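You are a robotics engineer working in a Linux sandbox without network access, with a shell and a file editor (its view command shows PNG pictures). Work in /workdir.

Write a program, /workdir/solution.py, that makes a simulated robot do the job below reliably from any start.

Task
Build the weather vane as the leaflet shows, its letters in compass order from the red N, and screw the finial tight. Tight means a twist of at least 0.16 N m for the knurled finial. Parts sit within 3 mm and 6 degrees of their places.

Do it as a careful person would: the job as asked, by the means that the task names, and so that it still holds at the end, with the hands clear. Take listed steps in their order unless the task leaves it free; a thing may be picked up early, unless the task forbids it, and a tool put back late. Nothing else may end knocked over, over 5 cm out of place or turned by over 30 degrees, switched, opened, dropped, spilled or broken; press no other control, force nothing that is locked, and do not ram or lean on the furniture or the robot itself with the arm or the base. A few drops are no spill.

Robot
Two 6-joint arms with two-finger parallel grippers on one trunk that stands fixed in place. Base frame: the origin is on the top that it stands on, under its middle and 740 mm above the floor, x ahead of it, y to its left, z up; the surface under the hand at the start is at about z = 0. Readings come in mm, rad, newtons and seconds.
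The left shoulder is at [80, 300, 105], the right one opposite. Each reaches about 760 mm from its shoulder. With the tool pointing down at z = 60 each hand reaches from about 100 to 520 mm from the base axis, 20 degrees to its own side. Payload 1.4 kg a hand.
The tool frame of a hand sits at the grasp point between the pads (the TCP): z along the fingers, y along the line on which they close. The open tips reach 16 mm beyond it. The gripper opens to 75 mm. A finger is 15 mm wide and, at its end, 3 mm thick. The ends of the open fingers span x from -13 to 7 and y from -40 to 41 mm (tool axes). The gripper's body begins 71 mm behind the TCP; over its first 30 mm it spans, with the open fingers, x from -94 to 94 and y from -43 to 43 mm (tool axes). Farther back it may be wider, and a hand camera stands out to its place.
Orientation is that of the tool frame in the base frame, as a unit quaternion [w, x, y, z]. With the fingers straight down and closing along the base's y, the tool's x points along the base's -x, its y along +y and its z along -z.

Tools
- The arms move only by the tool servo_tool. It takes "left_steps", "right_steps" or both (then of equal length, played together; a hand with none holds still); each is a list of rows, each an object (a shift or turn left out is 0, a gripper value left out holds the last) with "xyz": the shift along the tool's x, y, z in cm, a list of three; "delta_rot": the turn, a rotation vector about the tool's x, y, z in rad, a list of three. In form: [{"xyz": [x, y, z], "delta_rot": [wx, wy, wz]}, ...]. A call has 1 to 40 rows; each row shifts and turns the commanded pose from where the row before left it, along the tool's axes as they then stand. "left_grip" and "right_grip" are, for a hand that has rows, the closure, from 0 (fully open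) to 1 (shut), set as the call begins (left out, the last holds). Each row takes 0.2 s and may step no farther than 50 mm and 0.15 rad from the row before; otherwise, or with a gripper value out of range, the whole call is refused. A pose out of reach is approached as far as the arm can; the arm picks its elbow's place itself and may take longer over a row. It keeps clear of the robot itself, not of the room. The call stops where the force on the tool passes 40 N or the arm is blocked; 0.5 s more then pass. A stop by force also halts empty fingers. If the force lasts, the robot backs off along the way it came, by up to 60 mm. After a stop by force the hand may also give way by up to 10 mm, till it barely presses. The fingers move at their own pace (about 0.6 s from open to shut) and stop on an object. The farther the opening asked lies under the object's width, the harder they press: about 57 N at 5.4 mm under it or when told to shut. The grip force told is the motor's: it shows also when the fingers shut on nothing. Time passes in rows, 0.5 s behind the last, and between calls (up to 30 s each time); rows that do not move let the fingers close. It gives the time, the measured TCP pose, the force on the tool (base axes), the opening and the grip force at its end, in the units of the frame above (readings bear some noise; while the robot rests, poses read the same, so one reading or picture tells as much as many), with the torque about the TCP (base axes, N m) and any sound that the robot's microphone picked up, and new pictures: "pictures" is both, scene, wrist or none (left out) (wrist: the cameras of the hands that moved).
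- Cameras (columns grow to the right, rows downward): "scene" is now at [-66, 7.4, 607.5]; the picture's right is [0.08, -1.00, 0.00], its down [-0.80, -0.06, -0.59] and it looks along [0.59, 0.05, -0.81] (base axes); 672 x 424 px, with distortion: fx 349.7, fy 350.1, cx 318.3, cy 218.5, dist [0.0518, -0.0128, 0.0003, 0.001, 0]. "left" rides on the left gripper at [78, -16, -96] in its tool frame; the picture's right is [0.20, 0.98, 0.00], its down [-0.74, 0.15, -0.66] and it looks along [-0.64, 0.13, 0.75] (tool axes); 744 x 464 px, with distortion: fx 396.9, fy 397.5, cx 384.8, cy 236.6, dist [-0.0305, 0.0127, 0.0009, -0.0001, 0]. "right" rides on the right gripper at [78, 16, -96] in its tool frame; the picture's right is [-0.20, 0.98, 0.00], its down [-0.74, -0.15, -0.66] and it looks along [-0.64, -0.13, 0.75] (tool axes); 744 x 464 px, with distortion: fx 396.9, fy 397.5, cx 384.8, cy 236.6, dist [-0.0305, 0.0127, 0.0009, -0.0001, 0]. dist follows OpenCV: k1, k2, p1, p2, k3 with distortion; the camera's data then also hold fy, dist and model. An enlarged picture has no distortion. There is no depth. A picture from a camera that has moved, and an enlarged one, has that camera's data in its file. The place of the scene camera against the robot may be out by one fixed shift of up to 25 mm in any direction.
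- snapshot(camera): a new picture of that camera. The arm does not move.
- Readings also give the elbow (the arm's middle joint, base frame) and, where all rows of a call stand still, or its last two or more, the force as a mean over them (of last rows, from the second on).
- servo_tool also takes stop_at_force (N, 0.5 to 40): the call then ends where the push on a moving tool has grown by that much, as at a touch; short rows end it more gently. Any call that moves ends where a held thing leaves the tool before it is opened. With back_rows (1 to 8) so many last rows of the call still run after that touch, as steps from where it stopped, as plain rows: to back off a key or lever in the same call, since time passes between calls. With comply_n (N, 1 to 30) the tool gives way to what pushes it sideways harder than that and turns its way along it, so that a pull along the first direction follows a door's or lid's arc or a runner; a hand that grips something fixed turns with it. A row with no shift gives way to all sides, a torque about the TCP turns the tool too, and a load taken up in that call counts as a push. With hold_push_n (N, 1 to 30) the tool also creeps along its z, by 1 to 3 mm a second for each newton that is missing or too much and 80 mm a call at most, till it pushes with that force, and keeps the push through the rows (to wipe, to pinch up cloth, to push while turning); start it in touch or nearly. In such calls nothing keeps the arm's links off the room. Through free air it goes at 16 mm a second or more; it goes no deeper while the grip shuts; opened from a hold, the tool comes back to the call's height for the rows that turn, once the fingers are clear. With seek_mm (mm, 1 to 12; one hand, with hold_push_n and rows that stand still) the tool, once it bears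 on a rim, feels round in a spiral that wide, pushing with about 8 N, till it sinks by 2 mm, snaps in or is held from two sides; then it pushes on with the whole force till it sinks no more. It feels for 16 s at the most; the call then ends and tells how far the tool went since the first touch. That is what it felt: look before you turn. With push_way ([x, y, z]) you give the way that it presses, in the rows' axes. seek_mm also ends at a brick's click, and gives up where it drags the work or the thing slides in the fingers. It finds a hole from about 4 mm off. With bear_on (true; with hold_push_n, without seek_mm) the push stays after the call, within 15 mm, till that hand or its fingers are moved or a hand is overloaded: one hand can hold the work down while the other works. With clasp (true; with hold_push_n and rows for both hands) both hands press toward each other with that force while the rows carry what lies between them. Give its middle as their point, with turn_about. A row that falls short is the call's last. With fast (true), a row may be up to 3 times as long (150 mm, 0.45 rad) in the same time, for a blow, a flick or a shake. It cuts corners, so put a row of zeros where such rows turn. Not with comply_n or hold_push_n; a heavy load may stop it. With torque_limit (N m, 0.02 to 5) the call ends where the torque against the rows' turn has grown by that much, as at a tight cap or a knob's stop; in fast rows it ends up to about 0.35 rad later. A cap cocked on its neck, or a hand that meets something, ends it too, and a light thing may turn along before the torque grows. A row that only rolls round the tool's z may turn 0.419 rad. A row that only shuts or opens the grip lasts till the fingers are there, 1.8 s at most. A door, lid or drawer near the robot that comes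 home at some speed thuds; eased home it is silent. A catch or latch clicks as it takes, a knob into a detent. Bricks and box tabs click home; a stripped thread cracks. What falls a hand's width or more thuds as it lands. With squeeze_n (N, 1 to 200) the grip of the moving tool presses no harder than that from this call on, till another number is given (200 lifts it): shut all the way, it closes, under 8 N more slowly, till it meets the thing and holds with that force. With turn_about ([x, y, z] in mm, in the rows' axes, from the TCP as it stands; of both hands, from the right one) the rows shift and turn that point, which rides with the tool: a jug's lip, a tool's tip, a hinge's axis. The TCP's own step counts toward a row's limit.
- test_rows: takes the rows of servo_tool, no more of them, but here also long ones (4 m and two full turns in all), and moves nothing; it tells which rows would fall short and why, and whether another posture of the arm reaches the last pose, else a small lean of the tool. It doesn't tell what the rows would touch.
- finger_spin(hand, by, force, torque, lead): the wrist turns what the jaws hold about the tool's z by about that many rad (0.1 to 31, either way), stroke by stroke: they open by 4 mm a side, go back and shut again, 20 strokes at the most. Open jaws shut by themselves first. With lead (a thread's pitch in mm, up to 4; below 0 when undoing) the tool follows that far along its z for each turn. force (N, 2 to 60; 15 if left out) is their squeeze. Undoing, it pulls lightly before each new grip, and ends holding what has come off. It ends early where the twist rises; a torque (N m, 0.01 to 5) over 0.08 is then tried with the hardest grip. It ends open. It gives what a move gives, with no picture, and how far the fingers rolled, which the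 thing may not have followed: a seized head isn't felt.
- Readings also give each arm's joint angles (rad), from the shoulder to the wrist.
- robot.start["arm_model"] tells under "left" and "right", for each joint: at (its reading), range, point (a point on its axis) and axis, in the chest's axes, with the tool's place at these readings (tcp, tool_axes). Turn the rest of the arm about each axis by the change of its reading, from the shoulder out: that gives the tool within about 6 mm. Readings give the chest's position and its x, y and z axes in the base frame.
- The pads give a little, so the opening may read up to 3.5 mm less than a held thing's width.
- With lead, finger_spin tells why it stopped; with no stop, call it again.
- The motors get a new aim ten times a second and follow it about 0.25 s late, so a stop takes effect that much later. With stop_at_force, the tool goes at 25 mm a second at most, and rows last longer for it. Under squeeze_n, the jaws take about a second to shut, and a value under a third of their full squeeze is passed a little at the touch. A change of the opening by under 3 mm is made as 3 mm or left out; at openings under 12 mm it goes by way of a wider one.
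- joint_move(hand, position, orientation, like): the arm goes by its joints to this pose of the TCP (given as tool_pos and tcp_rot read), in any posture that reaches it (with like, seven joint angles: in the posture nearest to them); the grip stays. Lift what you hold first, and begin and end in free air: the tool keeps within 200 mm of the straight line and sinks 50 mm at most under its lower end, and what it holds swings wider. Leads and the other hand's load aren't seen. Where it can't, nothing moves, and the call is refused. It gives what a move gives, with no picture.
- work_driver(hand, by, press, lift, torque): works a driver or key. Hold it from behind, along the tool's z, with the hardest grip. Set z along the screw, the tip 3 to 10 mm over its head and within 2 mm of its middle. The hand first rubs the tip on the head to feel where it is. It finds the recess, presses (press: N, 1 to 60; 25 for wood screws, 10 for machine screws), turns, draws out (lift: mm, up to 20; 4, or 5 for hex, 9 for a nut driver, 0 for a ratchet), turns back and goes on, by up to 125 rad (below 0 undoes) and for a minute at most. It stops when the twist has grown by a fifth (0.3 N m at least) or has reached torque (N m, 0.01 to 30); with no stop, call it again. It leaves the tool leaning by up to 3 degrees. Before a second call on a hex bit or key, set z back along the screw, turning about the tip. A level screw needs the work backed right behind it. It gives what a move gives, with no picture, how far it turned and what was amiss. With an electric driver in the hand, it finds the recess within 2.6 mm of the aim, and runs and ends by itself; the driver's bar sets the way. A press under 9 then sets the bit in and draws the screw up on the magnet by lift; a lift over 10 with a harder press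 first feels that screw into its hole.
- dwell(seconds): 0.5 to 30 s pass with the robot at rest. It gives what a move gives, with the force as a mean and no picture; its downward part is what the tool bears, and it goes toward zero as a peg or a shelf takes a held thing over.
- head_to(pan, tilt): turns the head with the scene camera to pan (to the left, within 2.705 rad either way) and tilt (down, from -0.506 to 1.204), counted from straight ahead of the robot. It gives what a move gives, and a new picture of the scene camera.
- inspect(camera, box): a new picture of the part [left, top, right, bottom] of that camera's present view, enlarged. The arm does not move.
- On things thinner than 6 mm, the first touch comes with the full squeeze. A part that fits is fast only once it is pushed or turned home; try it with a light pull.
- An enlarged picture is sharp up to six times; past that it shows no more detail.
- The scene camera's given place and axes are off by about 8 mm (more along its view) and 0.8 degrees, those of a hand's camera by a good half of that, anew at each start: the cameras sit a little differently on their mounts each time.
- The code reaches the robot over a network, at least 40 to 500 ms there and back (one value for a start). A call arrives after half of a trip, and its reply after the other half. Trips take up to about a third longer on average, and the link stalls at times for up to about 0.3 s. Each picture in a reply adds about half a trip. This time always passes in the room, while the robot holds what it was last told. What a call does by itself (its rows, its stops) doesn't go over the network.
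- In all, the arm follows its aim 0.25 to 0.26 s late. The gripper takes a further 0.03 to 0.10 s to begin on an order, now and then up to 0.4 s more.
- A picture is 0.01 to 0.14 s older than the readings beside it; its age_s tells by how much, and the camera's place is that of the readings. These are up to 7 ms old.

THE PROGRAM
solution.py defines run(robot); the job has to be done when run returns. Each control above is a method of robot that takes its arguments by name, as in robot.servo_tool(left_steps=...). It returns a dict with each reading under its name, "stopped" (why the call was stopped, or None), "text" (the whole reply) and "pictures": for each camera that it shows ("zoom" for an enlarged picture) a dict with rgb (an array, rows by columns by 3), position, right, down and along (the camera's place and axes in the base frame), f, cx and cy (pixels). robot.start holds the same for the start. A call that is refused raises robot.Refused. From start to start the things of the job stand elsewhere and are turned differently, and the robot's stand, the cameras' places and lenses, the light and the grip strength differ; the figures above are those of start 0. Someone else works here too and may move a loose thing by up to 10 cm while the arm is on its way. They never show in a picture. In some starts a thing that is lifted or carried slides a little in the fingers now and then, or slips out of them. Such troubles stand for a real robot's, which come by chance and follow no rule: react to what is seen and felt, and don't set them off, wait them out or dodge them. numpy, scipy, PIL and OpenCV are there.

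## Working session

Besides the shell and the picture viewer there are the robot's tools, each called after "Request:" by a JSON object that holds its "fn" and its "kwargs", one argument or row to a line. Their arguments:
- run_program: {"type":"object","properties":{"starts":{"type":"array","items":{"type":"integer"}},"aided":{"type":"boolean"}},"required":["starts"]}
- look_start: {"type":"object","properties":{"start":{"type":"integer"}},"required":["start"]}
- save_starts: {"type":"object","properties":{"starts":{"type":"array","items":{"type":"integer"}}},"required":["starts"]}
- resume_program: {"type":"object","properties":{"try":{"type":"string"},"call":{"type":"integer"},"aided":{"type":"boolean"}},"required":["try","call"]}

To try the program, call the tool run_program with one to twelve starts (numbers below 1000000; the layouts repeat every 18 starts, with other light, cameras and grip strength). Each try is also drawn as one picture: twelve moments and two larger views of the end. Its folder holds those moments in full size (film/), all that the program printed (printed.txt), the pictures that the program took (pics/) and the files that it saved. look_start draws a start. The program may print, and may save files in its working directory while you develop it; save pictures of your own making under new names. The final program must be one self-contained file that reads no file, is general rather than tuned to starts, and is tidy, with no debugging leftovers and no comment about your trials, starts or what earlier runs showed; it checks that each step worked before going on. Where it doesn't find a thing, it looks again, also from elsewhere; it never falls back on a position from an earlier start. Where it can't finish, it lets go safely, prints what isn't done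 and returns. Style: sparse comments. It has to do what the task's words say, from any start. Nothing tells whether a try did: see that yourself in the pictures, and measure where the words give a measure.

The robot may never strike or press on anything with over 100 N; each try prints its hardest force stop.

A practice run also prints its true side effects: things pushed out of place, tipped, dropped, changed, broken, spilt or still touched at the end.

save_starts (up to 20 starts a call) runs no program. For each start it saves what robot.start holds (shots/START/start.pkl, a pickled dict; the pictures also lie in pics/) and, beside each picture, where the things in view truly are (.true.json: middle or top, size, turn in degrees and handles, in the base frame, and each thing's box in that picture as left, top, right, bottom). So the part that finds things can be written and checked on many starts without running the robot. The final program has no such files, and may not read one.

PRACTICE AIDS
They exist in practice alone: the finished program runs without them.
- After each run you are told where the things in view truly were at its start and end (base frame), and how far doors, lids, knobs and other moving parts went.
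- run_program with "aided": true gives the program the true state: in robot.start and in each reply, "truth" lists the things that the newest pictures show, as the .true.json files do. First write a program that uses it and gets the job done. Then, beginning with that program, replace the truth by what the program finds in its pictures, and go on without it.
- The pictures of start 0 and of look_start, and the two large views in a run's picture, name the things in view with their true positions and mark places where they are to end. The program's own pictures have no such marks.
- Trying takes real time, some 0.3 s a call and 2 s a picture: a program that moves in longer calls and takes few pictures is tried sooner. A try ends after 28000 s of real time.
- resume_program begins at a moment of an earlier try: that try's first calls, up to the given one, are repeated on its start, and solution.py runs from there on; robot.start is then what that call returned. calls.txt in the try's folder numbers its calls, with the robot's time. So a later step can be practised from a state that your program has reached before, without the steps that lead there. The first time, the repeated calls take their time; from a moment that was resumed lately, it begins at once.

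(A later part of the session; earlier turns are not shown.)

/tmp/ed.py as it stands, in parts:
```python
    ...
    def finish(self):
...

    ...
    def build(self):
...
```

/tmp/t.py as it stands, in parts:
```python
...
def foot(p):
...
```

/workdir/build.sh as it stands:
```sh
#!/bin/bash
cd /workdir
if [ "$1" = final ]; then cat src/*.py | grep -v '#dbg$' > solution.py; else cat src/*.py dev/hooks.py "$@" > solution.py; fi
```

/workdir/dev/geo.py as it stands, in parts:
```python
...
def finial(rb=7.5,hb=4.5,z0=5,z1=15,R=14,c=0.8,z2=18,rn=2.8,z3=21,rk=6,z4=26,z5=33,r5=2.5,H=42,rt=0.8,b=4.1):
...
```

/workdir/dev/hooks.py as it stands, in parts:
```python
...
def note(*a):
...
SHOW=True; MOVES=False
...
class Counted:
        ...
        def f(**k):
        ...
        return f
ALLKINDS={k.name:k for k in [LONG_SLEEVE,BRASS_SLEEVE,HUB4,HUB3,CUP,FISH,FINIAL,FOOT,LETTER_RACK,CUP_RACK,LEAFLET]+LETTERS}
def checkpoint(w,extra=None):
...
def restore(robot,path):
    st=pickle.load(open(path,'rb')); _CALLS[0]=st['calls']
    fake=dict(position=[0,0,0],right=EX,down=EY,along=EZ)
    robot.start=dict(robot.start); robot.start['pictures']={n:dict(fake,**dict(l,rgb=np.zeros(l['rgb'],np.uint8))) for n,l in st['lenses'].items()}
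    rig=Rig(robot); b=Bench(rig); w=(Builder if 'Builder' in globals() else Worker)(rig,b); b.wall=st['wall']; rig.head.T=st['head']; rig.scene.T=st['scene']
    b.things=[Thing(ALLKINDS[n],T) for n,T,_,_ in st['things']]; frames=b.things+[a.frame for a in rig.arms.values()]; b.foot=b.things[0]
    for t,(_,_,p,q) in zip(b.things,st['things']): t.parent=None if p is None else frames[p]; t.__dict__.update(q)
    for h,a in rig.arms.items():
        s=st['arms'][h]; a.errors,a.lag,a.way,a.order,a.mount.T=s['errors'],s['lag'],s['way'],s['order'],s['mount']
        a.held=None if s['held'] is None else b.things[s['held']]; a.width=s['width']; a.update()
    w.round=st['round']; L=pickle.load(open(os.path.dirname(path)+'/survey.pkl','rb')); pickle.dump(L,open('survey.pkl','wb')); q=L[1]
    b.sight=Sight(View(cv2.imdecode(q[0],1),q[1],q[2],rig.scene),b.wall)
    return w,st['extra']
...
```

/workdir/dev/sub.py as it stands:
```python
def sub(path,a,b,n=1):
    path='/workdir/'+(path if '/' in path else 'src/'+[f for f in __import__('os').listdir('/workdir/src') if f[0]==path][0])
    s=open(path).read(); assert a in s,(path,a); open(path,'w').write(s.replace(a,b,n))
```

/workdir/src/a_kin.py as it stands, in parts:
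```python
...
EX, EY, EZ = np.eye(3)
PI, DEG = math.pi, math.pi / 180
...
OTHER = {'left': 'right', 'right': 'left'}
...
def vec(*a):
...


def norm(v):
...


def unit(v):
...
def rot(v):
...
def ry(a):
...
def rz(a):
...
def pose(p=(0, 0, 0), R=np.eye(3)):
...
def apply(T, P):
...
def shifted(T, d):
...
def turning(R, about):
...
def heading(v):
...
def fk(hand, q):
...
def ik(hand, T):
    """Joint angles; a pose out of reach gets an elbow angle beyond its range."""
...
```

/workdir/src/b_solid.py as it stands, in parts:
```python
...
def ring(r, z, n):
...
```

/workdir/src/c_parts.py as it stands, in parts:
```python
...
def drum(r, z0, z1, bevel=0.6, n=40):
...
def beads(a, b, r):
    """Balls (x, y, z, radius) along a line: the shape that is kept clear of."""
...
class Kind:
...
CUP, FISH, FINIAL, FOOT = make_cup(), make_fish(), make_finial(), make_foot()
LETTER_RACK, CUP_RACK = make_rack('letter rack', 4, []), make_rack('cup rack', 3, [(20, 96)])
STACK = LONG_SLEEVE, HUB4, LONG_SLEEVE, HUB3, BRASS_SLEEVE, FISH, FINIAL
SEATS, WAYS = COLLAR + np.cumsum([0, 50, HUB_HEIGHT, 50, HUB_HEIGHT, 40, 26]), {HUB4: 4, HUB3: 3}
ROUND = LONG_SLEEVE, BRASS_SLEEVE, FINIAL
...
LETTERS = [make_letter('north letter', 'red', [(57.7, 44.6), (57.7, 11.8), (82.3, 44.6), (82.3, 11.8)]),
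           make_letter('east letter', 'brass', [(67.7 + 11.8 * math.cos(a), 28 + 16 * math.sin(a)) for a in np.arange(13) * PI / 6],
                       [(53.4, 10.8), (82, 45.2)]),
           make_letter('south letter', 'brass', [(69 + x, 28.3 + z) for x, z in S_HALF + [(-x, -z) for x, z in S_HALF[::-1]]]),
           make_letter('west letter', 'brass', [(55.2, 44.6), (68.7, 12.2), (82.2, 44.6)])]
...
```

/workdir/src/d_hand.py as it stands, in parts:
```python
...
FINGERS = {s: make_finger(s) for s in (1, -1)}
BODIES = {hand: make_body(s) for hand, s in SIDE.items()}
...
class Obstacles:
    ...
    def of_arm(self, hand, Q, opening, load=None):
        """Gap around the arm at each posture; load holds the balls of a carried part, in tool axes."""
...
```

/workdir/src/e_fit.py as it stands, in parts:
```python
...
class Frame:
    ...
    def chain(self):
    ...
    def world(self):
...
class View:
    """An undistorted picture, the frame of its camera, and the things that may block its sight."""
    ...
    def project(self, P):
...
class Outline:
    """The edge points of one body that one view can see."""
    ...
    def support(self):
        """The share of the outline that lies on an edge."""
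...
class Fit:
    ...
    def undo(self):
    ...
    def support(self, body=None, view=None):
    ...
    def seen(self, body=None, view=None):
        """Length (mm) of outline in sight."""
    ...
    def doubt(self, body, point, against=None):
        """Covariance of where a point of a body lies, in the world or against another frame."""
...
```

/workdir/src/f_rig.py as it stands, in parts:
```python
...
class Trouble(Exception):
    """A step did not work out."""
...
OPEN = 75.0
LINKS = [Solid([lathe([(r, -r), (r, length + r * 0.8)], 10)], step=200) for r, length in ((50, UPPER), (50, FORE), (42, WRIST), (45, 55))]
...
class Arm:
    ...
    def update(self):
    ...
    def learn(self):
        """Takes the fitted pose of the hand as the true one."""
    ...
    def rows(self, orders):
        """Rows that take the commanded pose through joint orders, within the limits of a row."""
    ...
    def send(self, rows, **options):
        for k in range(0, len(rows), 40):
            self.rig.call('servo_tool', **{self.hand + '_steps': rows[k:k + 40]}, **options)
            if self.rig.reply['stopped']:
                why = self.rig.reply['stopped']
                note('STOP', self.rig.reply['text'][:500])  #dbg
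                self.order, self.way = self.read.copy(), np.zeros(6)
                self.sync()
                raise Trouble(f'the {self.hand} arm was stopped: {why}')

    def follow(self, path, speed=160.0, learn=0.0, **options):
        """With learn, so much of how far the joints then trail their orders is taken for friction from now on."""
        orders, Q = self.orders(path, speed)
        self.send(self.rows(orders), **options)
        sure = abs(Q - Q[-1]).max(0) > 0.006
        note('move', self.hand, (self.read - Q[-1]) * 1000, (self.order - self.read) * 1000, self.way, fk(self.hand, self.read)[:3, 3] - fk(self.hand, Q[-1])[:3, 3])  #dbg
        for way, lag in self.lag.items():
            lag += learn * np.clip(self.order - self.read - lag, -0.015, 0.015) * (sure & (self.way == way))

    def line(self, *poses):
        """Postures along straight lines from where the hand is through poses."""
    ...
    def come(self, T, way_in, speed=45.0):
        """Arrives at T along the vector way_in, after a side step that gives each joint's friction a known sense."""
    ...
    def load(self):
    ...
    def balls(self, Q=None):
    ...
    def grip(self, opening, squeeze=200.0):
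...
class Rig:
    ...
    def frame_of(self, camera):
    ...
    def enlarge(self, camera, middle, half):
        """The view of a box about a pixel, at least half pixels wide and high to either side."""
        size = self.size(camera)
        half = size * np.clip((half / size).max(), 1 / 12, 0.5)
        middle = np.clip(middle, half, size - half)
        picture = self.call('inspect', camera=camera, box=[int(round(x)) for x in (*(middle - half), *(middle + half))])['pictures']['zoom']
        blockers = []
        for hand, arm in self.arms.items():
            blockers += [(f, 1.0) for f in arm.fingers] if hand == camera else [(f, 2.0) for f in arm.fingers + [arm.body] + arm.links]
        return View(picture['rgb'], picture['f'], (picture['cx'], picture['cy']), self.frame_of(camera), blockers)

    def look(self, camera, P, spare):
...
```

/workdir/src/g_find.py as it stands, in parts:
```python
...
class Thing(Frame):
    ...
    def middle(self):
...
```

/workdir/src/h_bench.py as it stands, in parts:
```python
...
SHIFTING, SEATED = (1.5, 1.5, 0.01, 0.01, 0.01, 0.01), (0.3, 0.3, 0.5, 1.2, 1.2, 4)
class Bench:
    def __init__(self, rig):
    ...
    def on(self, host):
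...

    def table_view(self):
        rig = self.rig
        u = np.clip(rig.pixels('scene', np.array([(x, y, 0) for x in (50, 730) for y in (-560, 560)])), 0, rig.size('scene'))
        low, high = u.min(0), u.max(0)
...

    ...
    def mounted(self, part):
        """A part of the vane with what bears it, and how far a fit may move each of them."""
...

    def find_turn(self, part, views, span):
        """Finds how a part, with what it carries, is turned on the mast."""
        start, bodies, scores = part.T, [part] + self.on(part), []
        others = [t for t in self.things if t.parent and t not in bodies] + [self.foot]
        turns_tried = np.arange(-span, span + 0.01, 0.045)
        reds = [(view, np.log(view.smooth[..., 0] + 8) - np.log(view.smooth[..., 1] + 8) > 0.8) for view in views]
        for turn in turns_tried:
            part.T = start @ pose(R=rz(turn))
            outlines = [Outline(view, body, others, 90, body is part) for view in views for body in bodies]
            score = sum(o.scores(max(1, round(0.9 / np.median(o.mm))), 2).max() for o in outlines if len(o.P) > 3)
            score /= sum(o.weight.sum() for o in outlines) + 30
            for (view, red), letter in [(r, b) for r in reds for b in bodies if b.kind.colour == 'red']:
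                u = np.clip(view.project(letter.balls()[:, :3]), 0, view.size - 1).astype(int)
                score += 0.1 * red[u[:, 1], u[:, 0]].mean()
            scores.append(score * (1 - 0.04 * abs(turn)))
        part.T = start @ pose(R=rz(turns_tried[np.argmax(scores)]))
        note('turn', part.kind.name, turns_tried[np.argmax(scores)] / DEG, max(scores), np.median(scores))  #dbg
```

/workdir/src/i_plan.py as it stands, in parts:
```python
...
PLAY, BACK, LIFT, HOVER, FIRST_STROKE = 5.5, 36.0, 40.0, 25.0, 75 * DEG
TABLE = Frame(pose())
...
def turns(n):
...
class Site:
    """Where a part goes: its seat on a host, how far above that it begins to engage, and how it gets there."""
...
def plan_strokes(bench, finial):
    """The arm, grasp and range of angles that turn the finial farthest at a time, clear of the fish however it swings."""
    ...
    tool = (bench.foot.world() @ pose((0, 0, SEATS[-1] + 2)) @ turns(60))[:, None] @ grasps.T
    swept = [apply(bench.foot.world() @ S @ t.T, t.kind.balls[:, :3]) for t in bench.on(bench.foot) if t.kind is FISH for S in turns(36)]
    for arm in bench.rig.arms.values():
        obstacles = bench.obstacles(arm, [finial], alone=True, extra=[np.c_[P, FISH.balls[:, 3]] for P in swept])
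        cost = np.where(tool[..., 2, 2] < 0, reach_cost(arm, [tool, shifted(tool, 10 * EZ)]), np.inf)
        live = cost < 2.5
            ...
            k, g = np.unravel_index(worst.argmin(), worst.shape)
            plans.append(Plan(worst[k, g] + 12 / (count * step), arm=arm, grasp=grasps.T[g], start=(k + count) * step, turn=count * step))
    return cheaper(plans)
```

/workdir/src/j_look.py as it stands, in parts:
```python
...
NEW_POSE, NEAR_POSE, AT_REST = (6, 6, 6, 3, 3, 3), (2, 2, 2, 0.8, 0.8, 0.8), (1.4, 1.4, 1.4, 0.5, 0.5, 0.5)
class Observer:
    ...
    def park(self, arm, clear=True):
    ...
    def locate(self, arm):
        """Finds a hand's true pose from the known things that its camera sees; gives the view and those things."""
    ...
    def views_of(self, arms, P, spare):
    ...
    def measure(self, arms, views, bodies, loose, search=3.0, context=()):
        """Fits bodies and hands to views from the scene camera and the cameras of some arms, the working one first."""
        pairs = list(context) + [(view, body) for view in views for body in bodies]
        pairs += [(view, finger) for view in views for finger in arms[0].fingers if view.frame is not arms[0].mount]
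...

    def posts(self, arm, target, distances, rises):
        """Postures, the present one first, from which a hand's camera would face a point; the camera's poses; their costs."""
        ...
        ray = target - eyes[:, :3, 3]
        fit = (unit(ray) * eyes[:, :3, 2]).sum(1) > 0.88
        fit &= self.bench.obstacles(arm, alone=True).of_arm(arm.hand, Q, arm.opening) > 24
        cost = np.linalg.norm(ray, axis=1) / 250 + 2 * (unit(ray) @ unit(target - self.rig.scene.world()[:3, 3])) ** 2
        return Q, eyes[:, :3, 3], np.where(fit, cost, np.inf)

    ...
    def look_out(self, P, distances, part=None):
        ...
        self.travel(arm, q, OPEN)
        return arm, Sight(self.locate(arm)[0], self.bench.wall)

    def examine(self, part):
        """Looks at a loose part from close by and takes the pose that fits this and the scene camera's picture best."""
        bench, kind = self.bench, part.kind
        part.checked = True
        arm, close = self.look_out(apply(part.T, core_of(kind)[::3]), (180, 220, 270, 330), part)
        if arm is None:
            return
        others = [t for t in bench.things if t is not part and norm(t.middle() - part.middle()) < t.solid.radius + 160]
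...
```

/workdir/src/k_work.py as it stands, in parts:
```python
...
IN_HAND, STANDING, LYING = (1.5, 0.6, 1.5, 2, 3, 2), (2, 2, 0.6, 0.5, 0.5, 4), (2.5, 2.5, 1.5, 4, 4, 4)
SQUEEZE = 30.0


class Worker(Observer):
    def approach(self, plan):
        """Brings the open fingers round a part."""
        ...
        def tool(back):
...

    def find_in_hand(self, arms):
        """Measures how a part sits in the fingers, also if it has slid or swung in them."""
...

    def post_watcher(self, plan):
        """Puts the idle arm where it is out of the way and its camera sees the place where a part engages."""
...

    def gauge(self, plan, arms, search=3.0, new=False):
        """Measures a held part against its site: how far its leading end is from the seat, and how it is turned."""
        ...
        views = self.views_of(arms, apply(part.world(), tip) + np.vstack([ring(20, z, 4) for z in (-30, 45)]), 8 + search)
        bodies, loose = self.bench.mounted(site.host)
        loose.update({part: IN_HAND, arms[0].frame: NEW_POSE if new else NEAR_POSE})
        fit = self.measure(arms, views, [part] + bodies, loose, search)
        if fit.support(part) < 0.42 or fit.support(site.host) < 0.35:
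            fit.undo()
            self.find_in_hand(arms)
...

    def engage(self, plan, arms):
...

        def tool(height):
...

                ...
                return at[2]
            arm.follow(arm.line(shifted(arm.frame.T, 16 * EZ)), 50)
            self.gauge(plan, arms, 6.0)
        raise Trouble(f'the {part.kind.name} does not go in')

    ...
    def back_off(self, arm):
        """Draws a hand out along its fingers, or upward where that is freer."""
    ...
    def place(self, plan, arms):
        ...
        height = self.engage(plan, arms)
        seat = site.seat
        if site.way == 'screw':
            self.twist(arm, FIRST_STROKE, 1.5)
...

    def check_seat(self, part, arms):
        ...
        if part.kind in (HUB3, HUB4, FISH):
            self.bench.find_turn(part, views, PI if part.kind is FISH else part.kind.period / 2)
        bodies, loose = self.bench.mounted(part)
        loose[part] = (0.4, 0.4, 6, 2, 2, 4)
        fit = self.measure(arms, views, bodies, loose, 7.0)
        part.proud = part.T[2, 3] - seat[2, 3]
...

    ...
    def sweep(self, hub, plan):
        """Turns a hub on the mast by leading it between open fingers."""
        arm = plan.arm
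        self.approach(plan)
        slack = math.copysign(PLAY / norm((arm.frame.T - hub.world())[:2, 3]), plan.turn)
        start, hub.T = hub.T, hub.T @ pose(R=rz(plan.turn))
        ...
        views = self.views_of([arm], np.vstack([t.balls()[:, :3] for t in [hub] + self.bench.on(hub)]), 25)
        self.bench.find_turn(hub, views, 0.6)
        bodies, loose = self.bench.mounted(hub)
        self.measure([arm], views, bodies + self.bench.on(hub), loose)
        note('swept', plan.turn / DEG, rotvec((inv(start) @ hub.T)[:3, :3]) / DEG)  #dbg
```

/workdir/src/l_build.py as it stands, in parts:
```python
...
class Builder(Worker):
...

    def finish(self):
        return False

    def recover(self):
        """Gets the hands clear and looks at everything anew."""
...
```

```bash
cd /workdir && cp -r src bak/src2 && cat > /tmp/e1.py <<'EOF'
exec(open('/workdir/dev/sub.py').read())
# views remember their call for offline study
sub('f', """        return View(picture['rgb'], picture['f'], (picture['cx'], picture['cy']), self.frame_of(camera), blockers)
""", """        _CALL_OF[id(picture['rgb'])] = _CALLS[0]  #dbg
        return View(picture['rgb'], picture['f'], (picture['cx'], picture['cy']), self.frame_of(camera), blockers)
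""")
sub('j', """        pairs = list(context) + [(view, body)""", """        dump(self, arms, views, bodies, loose, search, context)  #dbg
        pairs = list(context) + [(view, body)""")
# what the vane's parts may sweep
sub('h', """    def table_view(self):""", """    def swept(self, kinds):
        \"\"\"Balls that cover wherever the mounted parts of some kinds may swing to.\"\"\"
        parts = [t for t in self.things if t.kind in kinds and self.foot in t.chain()]
        rings = {(round(norm(ball[:2] - self.foot.T[:2, 3]) / 6) * 6, round(ball[2] / 6) * 6) for t in parts for ball in t.balls()}
        return [np.c_[ring(r, z, r // 2 + 3) + self.foot.T[:3, 3], np.full(r // 2 + 3, 6)] for r, z in rings]

    def table_view(self):""")
sub('i', """    swept = [apply(bench.foot.world() @ S @ t.T, t.kind.balls[:, :3]) for t in bench.on(bench.foot) if t.kind is FISH for S in turns(36)]
""", "")
sub('i', """extra=[np.c_[P, FISH.balls[:, 3]] for P in swept])""", """extra=bench.swept([FISH, CUP]))""")
sub('j', """        fit = (unit(ray) * eyes[:, :3, 2]).sum(1) > 0.88
        fit &= self.bench.obstacles(arm, alone=True).of_arm(arm.hand, Q, arm.opening) > 24
""", """        fit = (unit(ray) * (fk(arm.hand, Q)[:, :3, :3] @ ry(-28 * DEG) @ EZ)).sum(1) > 0.992
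        obstacles = self.bench.obstacles(arm, alone=True, extra=self.bench.swept([CUP, FISH, *LETTERS]))
        fit[fit] = obstacles.of_arm(arm.hand, Q[fit], OPEN) > 24
""")
# joint search for the turn of a hub
old = open('/workdir/src/h_bench.py').read()
i = old.index("    def find_turn(")
new = old[:i] + '''    def find_turn(self, part, views, span):
        """Finds how a part, with what it carries, is turned on the mast; the views may be a little off."""
        start, bodies = part.T, [part] + self.on(part)
        fixed = [t for t in self.things if self.foot in t.chain() and t not in bodies]
        angles = np.arange(-span, span + 0.01, 0.04)
        scores = np.zeros(len(angles))
        for view in views:
            mm = norm(part.middle() - view.frame.world()[:3, 3]) / view.f
            scale, reach = max(1, round(0.9 / mm)), 2 if view.frame is self.rig.scene else 6
            red = np.log(view.smooth[..., 0] + 8) - np.log(view.smooth[..., 1] + 8) > 0.8
            round_parts = [Outline(view, t, fixed + bodies, 90) for t in fixed if t is self.foot or t.kind in ROUND]
            frame = sum(o.scores(scale, reach) for o in round_parts)
            for k, angle in enumerate(angles):
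                part.T = start @ pose(R=rz(angle))
                outlines = [Outline(view, body, fixed + bodies, 90, body is part) for body in bodies]
                total = frame + sum(o.scores(scale, reach) for o in outlines)
                scores[k] += total.max() - frame.max() - 0.16 * sum(o.weight.sum() for o in outlines)
                for o in [o for o in outlines if o.body.kind.colour == 'red']:
                    u = np.clip(view.project(o.body.balls()[:, :3]), 0, view.size - 1).astype(int)
                    scores[k] += 0.3 * o.weight.sum() * red[u[:, 1], u[:, 0]].mean()
            part.T = start
        best = angles[np.argmax(scores - 0.04 * np.ptp(scores) * abs(angles))]
        part.T = start @ pose(R=rz(best))
        note('turn', part.kind.name, best / DEG, max(scores), np.median(scores))  #dbg
'''
open('/workdir/src/h_bench.py', 'w').write(new)
# gauge: several starts
sub('k', """        bodies, loose = self.bench.mounted(site.host)
        loose.update({part: IN_HAND, arms[0].frame: NEW_POSE if new else NEAR_POSE})
        fit = self.measure(arms, views, [part] + bodies, loose, search)
        if fit.support(part) < 0.42 or fit.support(site.host) < 0.35:
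""", """        if new and site.way == 'peg':
            self.bench.find_turn(site.host, views, 0.5)
        bodies, loose = self.bench.mounted(site.host)
        bodies += [t for t in self.bench.on(self.bench.foot)[-2:] if t.kind in ROUND]
        loose.update({part: IN_HAND, arms[0].frame: NEW_POSE if new else NEAR_POSE})
        fit = self.measure(arms, views, [part] + bodies, loose, search)
        if new and min(fit.support(part, v) for v in views if fit.seen(part, v) > 0.2 * fit.seen(part)) < 0.7:
            fit = self.refit(fit, part, lambda: self.measure(arms, views, [part] + bodies, loose, search))
        if fit.support(part) < 0.42 or fit.support(site.host) < 0.35:
""")
sub('k', """    def gauge(self, plan""", """    def refit(self, fit, part, again):
        \"\"\"Repeats a fit with a held part turned a little each way, and keeps the best.\"\"\"
        found = [(fit, {frame: frame.T for frame in fit.before})]
        for axis in np.vstack([np.eye(3), -np.eye(3)]):
            fit.undo()
            part.T = turning(rot(5 * DEG * axis), vec(-2, 0, 10)) @ part.T
            found.append((again(), {frame: frame.T for frame in fit.before}))
            found[-1][0].worth = found[-1][0].support()
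        for frame, frame.T in found[0][1].items():
            pass
        fit.worth = fit.support()
        best, poses = max(found, key=lambda f: f[0].worth)
        for frame, T in poses.items():
            frame.T = T
        return best

    def gauge(self, plan""")
sub('k', """        self.locate(arm)
        self.gauge(plan, arms, 9.0, True)
        for attempt in range(4):
            for k in range(7):
                arm.come(tool(site.entry + 3.5), -15 * EZ)
                at, turn = self.gauge(plan, arms)
                slack = 1 + 0.13 * k
                if norm(at[:2]) < 0.7 * slack""", """        self.locate(arm)
        for attempt in range(4):
            arm.come(tool(site.entry + 13), -12 * EZ)
            self.gauge(plan, arms, 9.0, True)
            for k in range(7):
                arm.come(tool(site.entry + 4.5), -15 * EZ)
                at, turn = self.gauge(plan, arms)
                slack = 1 + 0.12 * k
                if norm(at[:2]) < 0.8 * slack""")
sub('k', """            arm.follow(arm.line(shifted(arm.frame.T, 16 * EZ)), 50)
            self.gauge(plan, arms, 6.0)
""", "")
sub('k', """            seat = site.seat
        self.let_go""", """            seat = site.seat @ SAG if site.way == 'peg' else site.seat
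        self.let_go""")
sub('k', """SQUEEZE = 30.0
""", """SQUEEZE, SAG = 30.0, pose((0.2, 0, 0.4), ry(2.3 * DEG))
""")
sub('k', """            self.bench.find_turn(part, views, PI if part.kind is FISH else part.kind.period / 2)
""", """            self.bench.find_turn(part, views, PI if part.kind is FISH else part.kind.period / 2)
        elif part.parent.kind in WAYS:
            self.bench.find_turn(part.parent, views, 0.7)
""")
sub('k', """        arm = plan.arm
        self.approach(plan)
        slack""", """        arm, idle = plan.arm, self.arms[OTHER[plan.arm.hand]]
        if self.bench.obstacles(idle, extra=self.bench.swept([CUP, *LETTERS])).of_arm(idle.hand, idle.q[None], idle.opening)[0] < 15:
            self.park(idle)
        self.approach(plan)
        slack""")
sub('k', """        self.bench.find_turn(hub, views, 0.6)
        bodies, loose = self.bench.mounted(hub)
        self.measure([arm], views, bodies + self.bench.on(hub), loose)
""", """        self.bench.find_turn(hub, views, 0.8)
        bodies, loose = self.bench.mounted(hub)
        self.measure([arm], views, bodies + self.bench.on(hub), {**loose, arm.frame: NEW_POSE}, 7.0)
""")
# screwing
sub('f', """            if self.rig.reply['stopped']:
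                why = self.rig.reply['stopped']
                note('STOP', self.rig.reply['text'][:500])  #dbg
""", """            if self.rig.reply['stopped']:
                why = self.rig.reply['stopped']
                note('STOP', self.rig.reply['text'][:500])  #dbg
                if 'torque_limit' in options:
                    self.grip(self.width + 2 * PLAY)
""")
sub('f', """    def follow(self, path, speed=160.0, learn=0.0, **options):""", """    def follow(self, path, speed=160.0, learn=0.0, wait=0, **options):""")
sub('f', """        self.send(self.rows(orders), **options)
        sure""", """        self.send([{'xyz': [0, 0, 0]}] * wait + self.rows(orders), **options)
        sure""")
EOF
python /tmp/e1.py && cat >> dev/hooks.py <<'EOF'
_CALL_OF={}
def _statics():
    L=[]
    for k in ALLKINDS.values(): L+=[k,k.solid]
    return L+[FINGERS[1],FINGERS[-1],BODIES['left'],BODIES['right'],TABLE]+LINKS
class _P(pickle.Pickler):
    def persistent_id(s,o):
        if id(o) in s.ids: return ('s',s.ids[id(o)])
        if isinstance(o,(Counted,Sight)): return ('n',)
        if isinstance(o,np.ndarray) and o.ndim==3 and o.size>50000: return ('i',_CALL_OF.get(id(o)),o.shape) if o.dtype==np.uint8 else ('n',)
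def dump(*a):
    if not SHOW: return
    os.makedirs('m',exist_ok=True)
    with open(f'm/{_N[0]}.pkl','wb') as f:
        p=_P(f); p.ids={id(o):k for k,o in enumerate(_statics())}; p.dump(a)
def undump(d,n):
    import glob,sys
    d=glob.glob(f'/workdir/runs/{d}*')[0]; S=_statics()
    class U(pickle.Unpickler):
        def find_class(s,m,n): return globals()[n] if n in globals() and not m.startswith('numpy') else super().find_class(m,n)
        def persistent_load(s,p):
            if p[0]=='s': return S[p[1]]
            if p[0]=='i':
                g=glob.glob(f'{d}/pics/{p[1] or 0:03d}_zoom.png')
                return cv2.imread(g[0])[:,:,::-1].copy() if g else np.zeros(p[2],np.uint8)
    a=U(open(f'{d}/m/{n}.pkl','rb')).load()
    for v in list(a[2])+[c[0] for c in a[6]]: v.__init__(v.rgb,v.f,v.centre,v.frame,v.blockers,v.inner)
    return a
EOF
head -c 600 runs/016_start4/calls.txt; ls runs/016_start4/pics | head -12; cat dev/vis.py | head -30
```

```text
1 2.3 s servo_tool
2 3.2 s joint_move
3 5.3 s servo_tool
4 6.6 s servo_tool
5 6.8 s inspect
6 8.3 s servo_tool
7 8.5 s inspect
8 14.6 s servo_tool
9 17.0 s servo_tool
10 17.9 s joint_move
11 20.0 s servo_tool
12 21.4 s servo_tool
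13 21.6 s inspect
14 23.0 s servo_tool
15 23.2 s inspect
16 29.4 s servo_tool
17 30.7 s head_to
18 31.0 s inspect
19 31.3 s inspect
20 31.7 s inspect
21 32.0 s inspect
22 32.3 s inspect
23 32.6 s inspect
24 33.0 s inspect
25 33.3 s inspect
26 33.6 s inspect
27 34.0 s inspect
28 34.3 s inspect
29 34.6 s inspect
30 35.0 s inspect
31 67.0 s servo_tool
32 67.2 s inspect
3000_left.json
000_left.png
000_right.json
000_right.png
000_scene.json
000_scene.png
006_zoom.json
006_zoom.png
008_zoom.json
008_zoom.png
016_zoom.json
016_zoom.png
import os; os.environ["OMP_NUM_THREADS"]="1"; os.environ["OPENBLAS_NUM_THREADS"]="1"
import sys,pickle,glob,time,json,os
for f in sorted(glob.glob('/workdir/src/*.py')):
    if os.environ.get('UPTO','z')>=os.path.basename(f)[0]: exec(compile(open(f).read(),f,'exec'))
exec(open('/workdir/dev/xlib.py').read())
np.set_printoptions(linewidth=200,suppress=True,precision=2)
def draw(view,bodies,sc=1.0,gam=0.8,fit=None):
    im=cv2.resize((255*(view.rgb[:,:,::-1]/255.)**gam).astype(np.uint8),None,fx=sc,fy=sc,interpolation=cv2.INTER_CUBIC)
    for b in bodies:
        o=Outline(view,b,bodies,3000); o.match(0.6)
        if not len(o.P): continue
        r=o.misses()[0]; good=(o.found>0)&(abs(r)<0.3+0.9*o.mm)
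        for u,g in zip(o.u,good):
            cv2.circle(im,tuple(np.int32(((u+0.5)*sc-0.5)*8)),6,(0,200,0) if g else (255,0,255),-1,cv2.LINE_AA,3)
    return im
def mont(ims,cols,path='/tmp/m.png',sc=1.0):
    ims=[cv2.resize(i,None,fx=sc,fy=sc,interpolation=cv2.INTER_AREA) if sc!=1 else i for i in ims]
    h=max(i.shape[0] for i in ims);w=max(i.shape[1] for i in ims)
    W=np.zeros((h*((len(ims)+cols-1)//cols),w*cols,3),np.uint8)
    for j,i in enumerate(ims): W[(j//cols)*h:(j//cols)*h+i.shape[0],(j%cols)*w:(j%cols)*w+i.shape[1]]=i
    cv2.imwrite(path,W)
def ortho(C):
    C=C.copy(); U,_,V=np.linalg.svd(C[:3,:3]); C[:3,:3]=U@V; return C
def rectify(view,O,A,B,ra,rb,s=5,grid=10,gam=0.55):
    a=np.arange(ra[0],ra[1],1/s);b=np.arange(rb[1],rb[0],-1/s)
    P=O+a[None,:,None]*A+b[:,None,None]*B
    u=view.project(P).astype(np.float32)
    im=cv2.remap((255*(view.rgb[:,:,::-1]/255.)**gam).astype(np.uint8),u[...,0],u[...,1],cv2.INTER_CUBIC)
    ov=im.copy()
    for v in range(int(np.ceil(ra[0]/grid))*grid,int(ra[1]),grid):
```

```bash
cd /workdir && cat > /tmp/e2.py <<'EOF'
exec(open('/workdir/dev/sub.py').read())
s = open('/workdir/src/k_work.py').read()
a, b = s.index("    def refit("), s.index("    def gauge(")
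s = s[:a] + s[b:]
a, b = s.index("    def find_in_hand("), s.index("    def post_watcher(")
s = s[:a] + '''    def swung(self, part, swings, measure, enough):
        """Fits a held part from several swings in the fingers, till each view agrees well enough; gives the best fit."""
        start, found = part.T, []
        for swing in swings:
            part.T = turning(rot(swing * DEG), vec(-2, 0, 10)) @ start
            fit = measure()
            found.append((fit.support() + fit.support(part), fit, {frame: frame.T for frame in fit.before}))
            least = min([o.support() for o in fit.outlines if o.body is part and o.weight.sum() > 0.2 * fit.seen(part)], default=0)
            fit.before[part] = start
            fit.undo()
            if least > enough:
                break
        _, fit, poses = max(found, key=lambda f: f[0])
        for frame, T in poses.items():
            frame.T = T
        return fit

    def find_in_hand(self, arms):
        """Measures how a part sits in the fingers, also if it has slid or swung in them."""
        arm, part = arms[0], arms[0].held
        views = self.views_of(arms, part.balls()[:, :3], 22)
        swings = [EY * a for a in (0, 12, -12, 25, -25, 40, -40, 60, -60)]
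        swings += [part.T[:3, 0] * a for a in (15, -15, 35, -35, 60, -60) if arm.width < 7]
        fit = self.swung(part, swings, lambda: self.measure(arms, views, [part], {part: (3, 1, 3, 4, 6, 4)}, 10.0), 0.58)
        if fit.support(part) < 0.42:
            fit.undo()
            raise Trouble(f'the {part.kind.name} is not seen in the fingers')
        for arm in arms:
            arm.learn()

''' + s[b:]
open('/workdir/src/k_work.py', 'w').write(s)
sub('k', """        fit = self.measure(arms, views, [part] + bodies, loose, search)
        if new and min(fit.support(part, v) for v in views if fit.seen(part, v) > 0.2 * fit.seen(part)) < 0.7:
            fit = self.refit(fit, part, lambda: self.measure(arms, views, [part] + bodies, loose, search))
""", """        swings = 5 * np.vstack([0 * EX, EY, -EY, EX, -EX, EZ, -EZ])[:7 if new else 1]
        fit = self.swung(part, swings, lambda: self.measure(arms, views, [part] + bodies, loose, search), 0.68)
""")
s = open('/workdir/src/k_work.py').read()
s += '''
    def gauge_finial(self, finial, arms):
        """Measures how far the finial stands above its seat."""
        bench = self.bench
        sleeve, fish = bench.on(bench.foot)[-3:-1]
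        boss = Thing(BOSS, fish.T)
        boss.parent = bench.foot
        views = self.views_of(arms, apply(finial.world(), np.vstack([ring(18, z, 4) for z in (-55, 42)])), 8)
        fit = self.measure(arms, views, [finial, boss, sleeve, bench.foot], {bench.foot: SHIFTING, finial: (0.2, 0.2, 2, 0.5, 0.5, 0.1)}, 5.0)
        if fit.support(finial) < 0.42:
            fit.undo()
            finial.checked = False
            raise Trouble('the finial is not seen on the mast')
        for arm in arms:
            arm.learn()
        finial.T = pose(finial.T[2, 3] * EZ, rz(heading(finial.T[:3, 0])))
        note('finial', finial.T[2, 3] - SEATS[-1], bench.foot.T[:3, 3], np.sqrt(np.diag(fit.doubt(finial, 0 * EZ, sleeve))))  #dbg
        return finial.T[2, 3] - SEATS[-1]

    def screw(self, finial):
        """Turns the finial down stroke by stroke."""
        foot = self.bench.foot
        plan = plan_strokes(self.bench, finial)
        if plan.cost == np.inf:
            raise Trouble('no hand can turn the finial')
        note('STROKES', plan.arm.hand, plan.cost, plan.turn / DEG, plan.start / DEG)  #dbg
        arm, turn = plan.arm, plan.turn
        finial.T = pose(finial.T[2, 3] * EZ, rz(plan.start))
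        plan.site, arm.width = Site(foot, pose(SEATS[-1] * EZ, rz(plan.start)), 6.0, 'screw'), plan.width

        def arc(a, b, sink=0.0):
            t = np.linspace(0, 1, int(abs(b - a) / 0.05) + 2)
            return ik(arm.hand, finial.world() @ pose(-sink * t[:, None] * EZ, rz(-a - (b - a) * t)) @ plan.grasp)

        arms = [arm] + self.post_watcher(plan)
        self.approach(plan)
        for k in range(3):
            arm.follow(arc(turn * k / 3, turn * (k + 1) / 3), 90, learn=0.5)
            self.gauge_finial(finial, arms)
        for stroke in range(STROKES):
            arm.follow(arc(turn, 0), 150)
            if stroke % 4 == 0 or finial.T[2, 3] < SEATS[-1] + 2:
                self.gauge_finial(finial, arms)
            arm.grip(0, TWIST_SQUEEZE)
            note('gripped', arm.opening, self.rig.reply[arm.hand + '_wrist_torque'], self.rig.reply[arm.hand + '_ft_force'])  #dbg
            sink = PITCH * turn / (2 * PI)
            arm.follow(arc(0, turn, sink + 0.5), 110)
            note('stroke', stroke, self.rig.reply[arm.hand + '_wrist_torque'], self.rig.reply[arm.hand + '_ft_force'], (arm.order - arm.read) * 1000, self.rig.reply.get('sound'), 'crack' in self.rig.reply['text'])  #dbg
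            finial.T = shifted(finial.T, -min(sink, max(0, finial.T[2, 3] - SEATS[-1])) * EZ)
            arm.grip(plan.width + 2 * PLAY)
        self.back_off(arm)
'''
open('/workdir/src/k_work.py', 'w').write(s)
sub('k', "SQUEEZE, SAG =", "STROKES, TWIST_SQUEEZE, PITCH = 14, 15.0, 1.25\nSQUEEZE, SAG =")
sub('c', "LETTER_RACK, CUP_RACK = make", "BOSS = Kind('boss', 'copper', [drum(10, 0, 26)], [beads((0, 0, 8), (0, 0, 18), 10.5)])\nLETTER_RACK, CUP_RACK = make")
sub('i', "arm=arm, grasp=grasps.T[g], start=(k + count) * step, turn=count * step))", "arm=arm, part=finial, symmetry=np.eye(4), grasp=grasps.T[g],\n                              width=grasps.width[g], height=0.0, start=(k + count) * step, turn=count * step))")
sub('l', """    def finish(self):
        return False""", """    def finish(self):
        self.screw(self.bench.on(self.bench.foot)[-1])
        checkpoint(self)  #dbg
        return False""")
sub('f', "learn=0.0, wait=0, **options", "learn=0.0, **options")
sub('f', "[{'xyz': [0, 0, 0]}] * wait + ", "")
EOF
python /tmp/e2.py && sed -i 's/{p\[1\] or 0:03d}/{(p[1] or 0)+1:03d}/; s/CUP_RACK,LEAFLET\]+LETTERS/CUP_RACK,LEAFLET,BOSS]+LETTERS/' dev/hooks.py
cat > dev/res.sh <<'EOF'
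#!/bin/bash
# res.sh RUN CALL [extra python]: builds a solution that resumes from a checkpoint
d=$(ls -d /workdir/runs/$1*)
cat > /tmp/resume.py <<EOT
import traceback
$3
def run(robot):
    w,_=restore(Counted(robot),'$d/ck$2.pkl'); rig=w.rig
    try: ${4:-w.build()}
    except Exception: note('CRASH',traceback.format_exc())
    note('END',[t.kind.name[:4] for t in w.bench.things if isinstance(t.parent,Thing)],rig.reply['time_s'])
EOT
cd /workdir; ./build.sh /tmp/resume.py; python -c "import solution" && basename $d
EOF
chmod +x dev/res.sh; dev/res.sh 016 935
cat > dev/fake.py <<'EOF'
# loads a checkpoint with a motionless fake robot, to try planning offline
exec(open('/workdir/dev/vis.py').read()); exec(open('/workdir/dev/hooks.py').read())
import tempfile
def fake(run,call):
    d=glob.glob(f'/workdir/runs/{run}*')[0]; os.chdir(tempfile.mkdtemp())
    class R: pass
    r=R(); r.start=pickle.load(open('/workdir/shots/0/start.pkl','rb')); r.Refused=Exception
    return restore(r,f'{d}/ck{call}.pkl')[0]
EOF
cat > /tmp/t.py <<'EOF'
exec(open('/workdir/dev/fake.py').read())
w=fake('016',935); b=w.bench
fish=[t for t in b.things if t.kind is FISH][0]; fin=[t for t in b.things if t.kind is FINIAL][0]
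fish.parent=b.foot; fish.T=pose(214*EZ); fin.parent=b.foot; fin.T=pose(250*EZ)
t=time.time(); p=plan_strokes(b,fin); print(p.arm.hand,p.cost,p.turn/DEG,p.start/DEG,time.time()-t, len(np.vstack(b.swept([FISH,CUP,*LETTERS]))))
Q,e,c=w.posts(w.arms['left'],apply(b.foot.T,(0,0,250)),(230,280,340,400,470),(8,20,32,45)); print(np.isfinite(c).sum(),len(c),np.linalg.norm(e-apply(b.foot.T,(0,0,250)),axis=1)[np.isfinite(c)].min(),time.time()-t)
EOF
python /tmp/t.py
```

```text
016_start4
right 11.220514980031322 78.0 234.0 0.15524005889892578 6297
19 20 230.0 0.17428350448608398
```

Request:
{"fn": "resume_program", "kwargs": {
  "try": "016_start4",
  "call": 935
}}

```text
start 4: the program ran to its end; ended at 1308 s after 6 calls; force stops 0; side effects: none; picture: runs/017_start4/film.png
truly, at the start (base frame, mm): weather vane foot middle [516.0, -132.0, 126.0], turned 170.0 degrees; long sleeve middle [315.0, -174.0, 25.0], turned -97.0 degrees; four-way hub middle [379.0, -200.0, 11.0], turned 179.0 degrees; north letter middle [358.0, 162.0, 44.0], turned 109.0 degrees; east letter middle [237.0, 120.0, 44.0], turned 109.0 degrees; south letter middle [418.0, 183.0, 44.0], turned 109.0 degrees; west letter middle [297.0, 141.0, 44.0], turned 109.0 degrees; long sleeve middle [415.0, -17.0, 25.0], turned 124.0 degrees; three-way hub middle [327.0, -46.0, 11.0], turned 56.0 degrees; wind cup middle [263.0, -431.0, 9.0], turned 73.0 degrees; wind cup middle [207.0, -56.0, 9.0], turned -157.0 degrees; wind cup middle [572.0, -320.0, 9.0], turned -119.0 degrees; brass sleeve middle [253.0, -213.0, 20.0], turned 79.0 degrees; copper fish pointer middle [453.0, -452.0, 16.0], turned 0.0 degrees; knurled finial middle [172.0, -302.0, 14.0], turned 7.0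 degrees; wind cup rack middle [413.0, -373.0, 22.0], turned -89.0 degrees
truly, at the end (base frame, mm): weather vane foot middle [516.0, -132.0, 126.0], turned 170.0 degrees; long sleeve middle [516.0, -133.0, 127.0], turned -16.0 degrees; four-way hub middle [516.0, -132.0, 91.0], turned -39.0 degrees; north letter middle [563.0, -171.0, 114.0], turned -39.0 degrees; east letter middle [478.0, -179.0, 114.0], turned -129.0 degrees; south letter middle [469.0, -94.0, 114.0], turned 141.0 degrees; west letter middle [554.0, -85.0, 114.0], turned 51.0 degrees; long sleeve middle [516.0, -133.0, 55.0], turned 120.0 degrees; three-way hub middle [516.0, -136.0, 163.0], turned -88.0 degrees; wind cup middle [469.0, -101.0, 178.0], turned 152.0 degrees; wind cup middle [512.0, -189.0, 178.0], turned -88.0 degrees; wind cup middle [567.0, -107.0, 178.0], turned 32.0 degrees; brass sleeve middle [517.0, -133.0, 194.0], turned 30.0 degrees; copper fish pointer middle [453.0, -452.0, 16.0], turned 0.0 degrees; knurled finial middle [172.0, -302.0, 14.0], turned 7.0 degrees; wind cup rack middle [413.0, -373.0, 22.0], turned -89.0 degrees
```

```bash
cd /workdir; cat runs/017_start4/log.txt | cut -c1-250 | tail -30; ls runs/017_start4 runs/017_start4/pics; head -3 runs/017_start4/calls.txt; tail -7 runs/017_start4/calls.txt
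```

```text
574s c935 i0 CHECKPOINT 935
575s c935 i0 PLAN fish pointer right slide 6.82 20 0 0
575s c935 i0 post left 12 6.35 143.1
577s c937 i0 locate left 0.62 13 8 [2.77 1.19]
579s c939 i1 locate right 0.69 2 2 [2.91 1.78]
581s c941 i2 CRASH Traceback (most recent call last):
  File "solution.py", line 2530, in run
    try: w.build()
         ~~~~~~~^^
  File "solution.py", line 2434, in build
    if not self.advance():
           ~~~~~~~~~~~~^^
  File "solution.py", line 2404, in advance
    self.pick(plan)
    ~~~~~~~~~^^^^^^
  File "solution.py", line 2015, in pick
    self.approach(plan)
    ~~~~~~~~~~~~~^^^^^^
  File "solution.py", line 1997, in approach
    fit = self.measure([arm], views, bodies, loose, 3.0 if attempt else 9.0, () if attempt else context)
  File "solution.py", line 1860, in measure
    dump(self, arms, views, bodies, loose, search, context)  #dbg
    ~~~~^^^^^^^^^^^^^^^^^^^^^^^^^^^^^^^^^^^^^^^^^^^^^^^^^^^
  File "solution.py", line 2512, in dump
    p=_P(f); p.ids={id(o):k for k,o in enumerate(_statics())}; p.dump(a)
                                                               ~~~~~~^^^
_pickle.PicklingError: Can't pickle <class '<run_path>.Builder'>: import of module '<run_path>' failed

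581s c941 i2 END (nort west east sout long long four bras wind thre wind wind) 1306.5
runs/017_start4:
calls.txt
ck935.pkl
film
film.png
i000_locate.jpg
i001_locate.jpg
log.txt
m
pics
printed.txt
solution.py
survey.pkl

runs/017_start4/pics:
991_zoom.json
991_zoom.png
993_zoom.json
993_zoom.png
995_zoom.json
995_zoom.png
996_zoom.json
996_zoom.png
997_zoom.json
997_zoom.png
1 2.3 s servo_tool
2 3.2 s joint_move
3 5.3 s servo_tool
935 1299.0 s inspect
936 1301.2 s servo_tool
937 1301.4 s inspect
938 1306.5 s servo_tool
939 1306.7 s inspect
940 1307.1 s inspect
941 1307.4 s inspect
```

```bash
cd /workdir && python - <<'EOF'
s=open('dev/hooks.py').read()
s=s[:s.index("_CALL_OF={}")]+'''def _statics():
    L=[]
    for k in ALLKINDS.values(): L+=[k,k.solid]
    return L+[FINGERS[1],FINGERS[-1],BODIES['left'],BODIES['right'],TABLE]+LINKS
_SAVED={}
class _P(pickle.Pickler):
    def persistent_id(s,o):
        if id(o) in s.ids: return ('s',s.ids[id(o)])
        if isinstance(o,type) and globals().get(o.__name__) is o: return ('c',o.__name__)
        if isinstance(o,(Counted,Sight)): return ('n',)
        if isinstance(o,np.ndarray) and o.ndim==3 and o.size>50000:
            if o.dtype!=np.uint8: return ('n',)
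            key=(o.shape,int(o[::7,::7].sum()))
            if key not in _SAVED: _SAVED[key]=len(_SAVED); cv2.imwrite(f'm/p{_SAVED[key]}.png',o,[16,1])
            return ('i',_SAVED[key])
def dump(*a):
    if not SHOW: return
    os.makedirs('m',exist_ok=True)
    with open(f'm/{_N[0]}.pkl','wb') as f:
        p=_P(f); p.ids={id(o):k for k,o in enumerate(_statics())}; p.dump(a)
def undump(d,n):
    import glob
    d=glob.glob(f'/workdir/runs/{d}*')[0]; S=_statics()
    class U(pickle.Unpickler):
        def persistent_load(s,p):
            if p[0]=='s': return S[p[1]]
            if p[0]=='c': return globals()[p[1]]
            if p[0]=='i': return cv2.imread(f'{d}/m/p{p[1]}.png')
    a=U(open(f'{d}/m/{n}.pkl','rb')).load()
    for v in list(a[2])+[c[0] for c in a[6]]: v.__init__(v.rgb,v.f,v.centre,v.frame,v.blockers,v.inner)
    return a
'''
s=s.replace("    st=pickle.load(open(path,'rb')); _CALLS[0]=st['calls']","    global _T0; _T0=time.time()\n    st=pickle.load(open(path,'rb')); _CALLS[0]=st['calls']")
open('dev/hooks.py','w').write(s)
EOF
sed -i '/_CALL_OF/d' src/f_rig.py
cat > /tmp/t.py <<'EOF'
exec(open('/workdir/dev/fake.py').read())
w=fake('016',935); w.rig.robot=Counted(w.rig.robot)
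dump(w,[w.arms['left']],[w.bench.sight.view],[],{},3,[]); print(os.listdir('m'))
EOF
python /tmp/t.py; dev/res.sh 016 935
```

```text
['p1.png', 'p2.png', '0.pkl', 'p0.png']
016_start4
```

Request:
{"fn": "resume_program", "kwargs": {
  "try": "016_start4",
  "call": 935
}}

```text
start 4: the program ran to its end; ended at 1444 s after 93 calls; force stops 0; side effects: none; picture: runs/018_start4/film.png
truly, at the start (base frame, mm): weather vane foot middle [516.0, -132.0, 126.0], turned 170.0 degrees; long sleeve middle [315.0, -174.0, 25.0], turned -97.0 degrees; four-way hub middle [379.0, -200.0, 11.0], turned 179.0 degrees; north letter middle [358.0, 162.0, 44.0], turned 109.0 degrees; east letter middle [237.0, 120.0, 44.0], turned 109.0 degrees; south letter middle [418.0, 183.0, 44.0], turned 109.0 degrees; west letter middle [297.0, 141.0, 44.0], turned 109.0 degrees; long sleeve middle [415.0, -17.0, 25.0], turned 124.0 degrees; three-way hub middle [327.0, -46.0, 11.0], turned 56.0 degrees; wind cup middle [263.0, -431.0, 9.0], turned 73.0 degrees; wind cup middle [207.0, -56.0, 9.0], turned -157.0 degrees; wind cup middle [572.0, -320.0, 9.0], turned -119.0 degrees; brass sleeve middle [253.0, -213.0, 20.0], turned 79.0 degrees; copper fish pointer middle [453.0, -452.0, 16.0], turned 0.0 degrees; knurled finial middle [172.0, -302.0, 14.0], turned 7.0 degrees; wind cup rack middle [413.0, -373.0, 22.0], turned -89.0 degrees
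truly, at the end (base frame, mm): weather vane foot middle [516.0, -132.0, 126.0], turned 170.0 degrees; long sleeve middle [516.0, -133.0, 127.0], turned -16.0 degrees; four-way hub middle [516.0, -132.0, 91.0], turned -39.0 degrees; north letter middle [563.0, -171.0, 114.0], turned -39.0 degrees; east letter middle [478.0, -179.0, 114.0], turned -129.0 degrees; south letter middle [469.0, -94.0, 114.0], turned 141.0 degrees; west letter middle [554.0, -85.0, 114.0], turned 51.0 degrees; long sleeve middle [516.0, -133.0, 55.0], turned 120.0 degrees; three-way hub middle [516.0, -136.0, 163.0], turned -88.0 degrees; wind cup middle [469.0, -101.0, 178.0], turned 152.0 degrees; wind cup middle [512.0, -189.0, 178.0], turned -88.0 degrees; wind cup middle [567.0, -107.0, 178.0], turned 32.0 degrees; brass sleeve middle [516.0, -133.0, 194.0], turned 30.0 degrees; copper fish pointer middle [509.0, -132.0, 227.0], turned 4.0 degrees; knurled finial middle [136.0, -370.0, 21.0], turned 148.0 degrees; letter rack middle [334.0, 133.0, 16.0], turned 109.0 degrees
```

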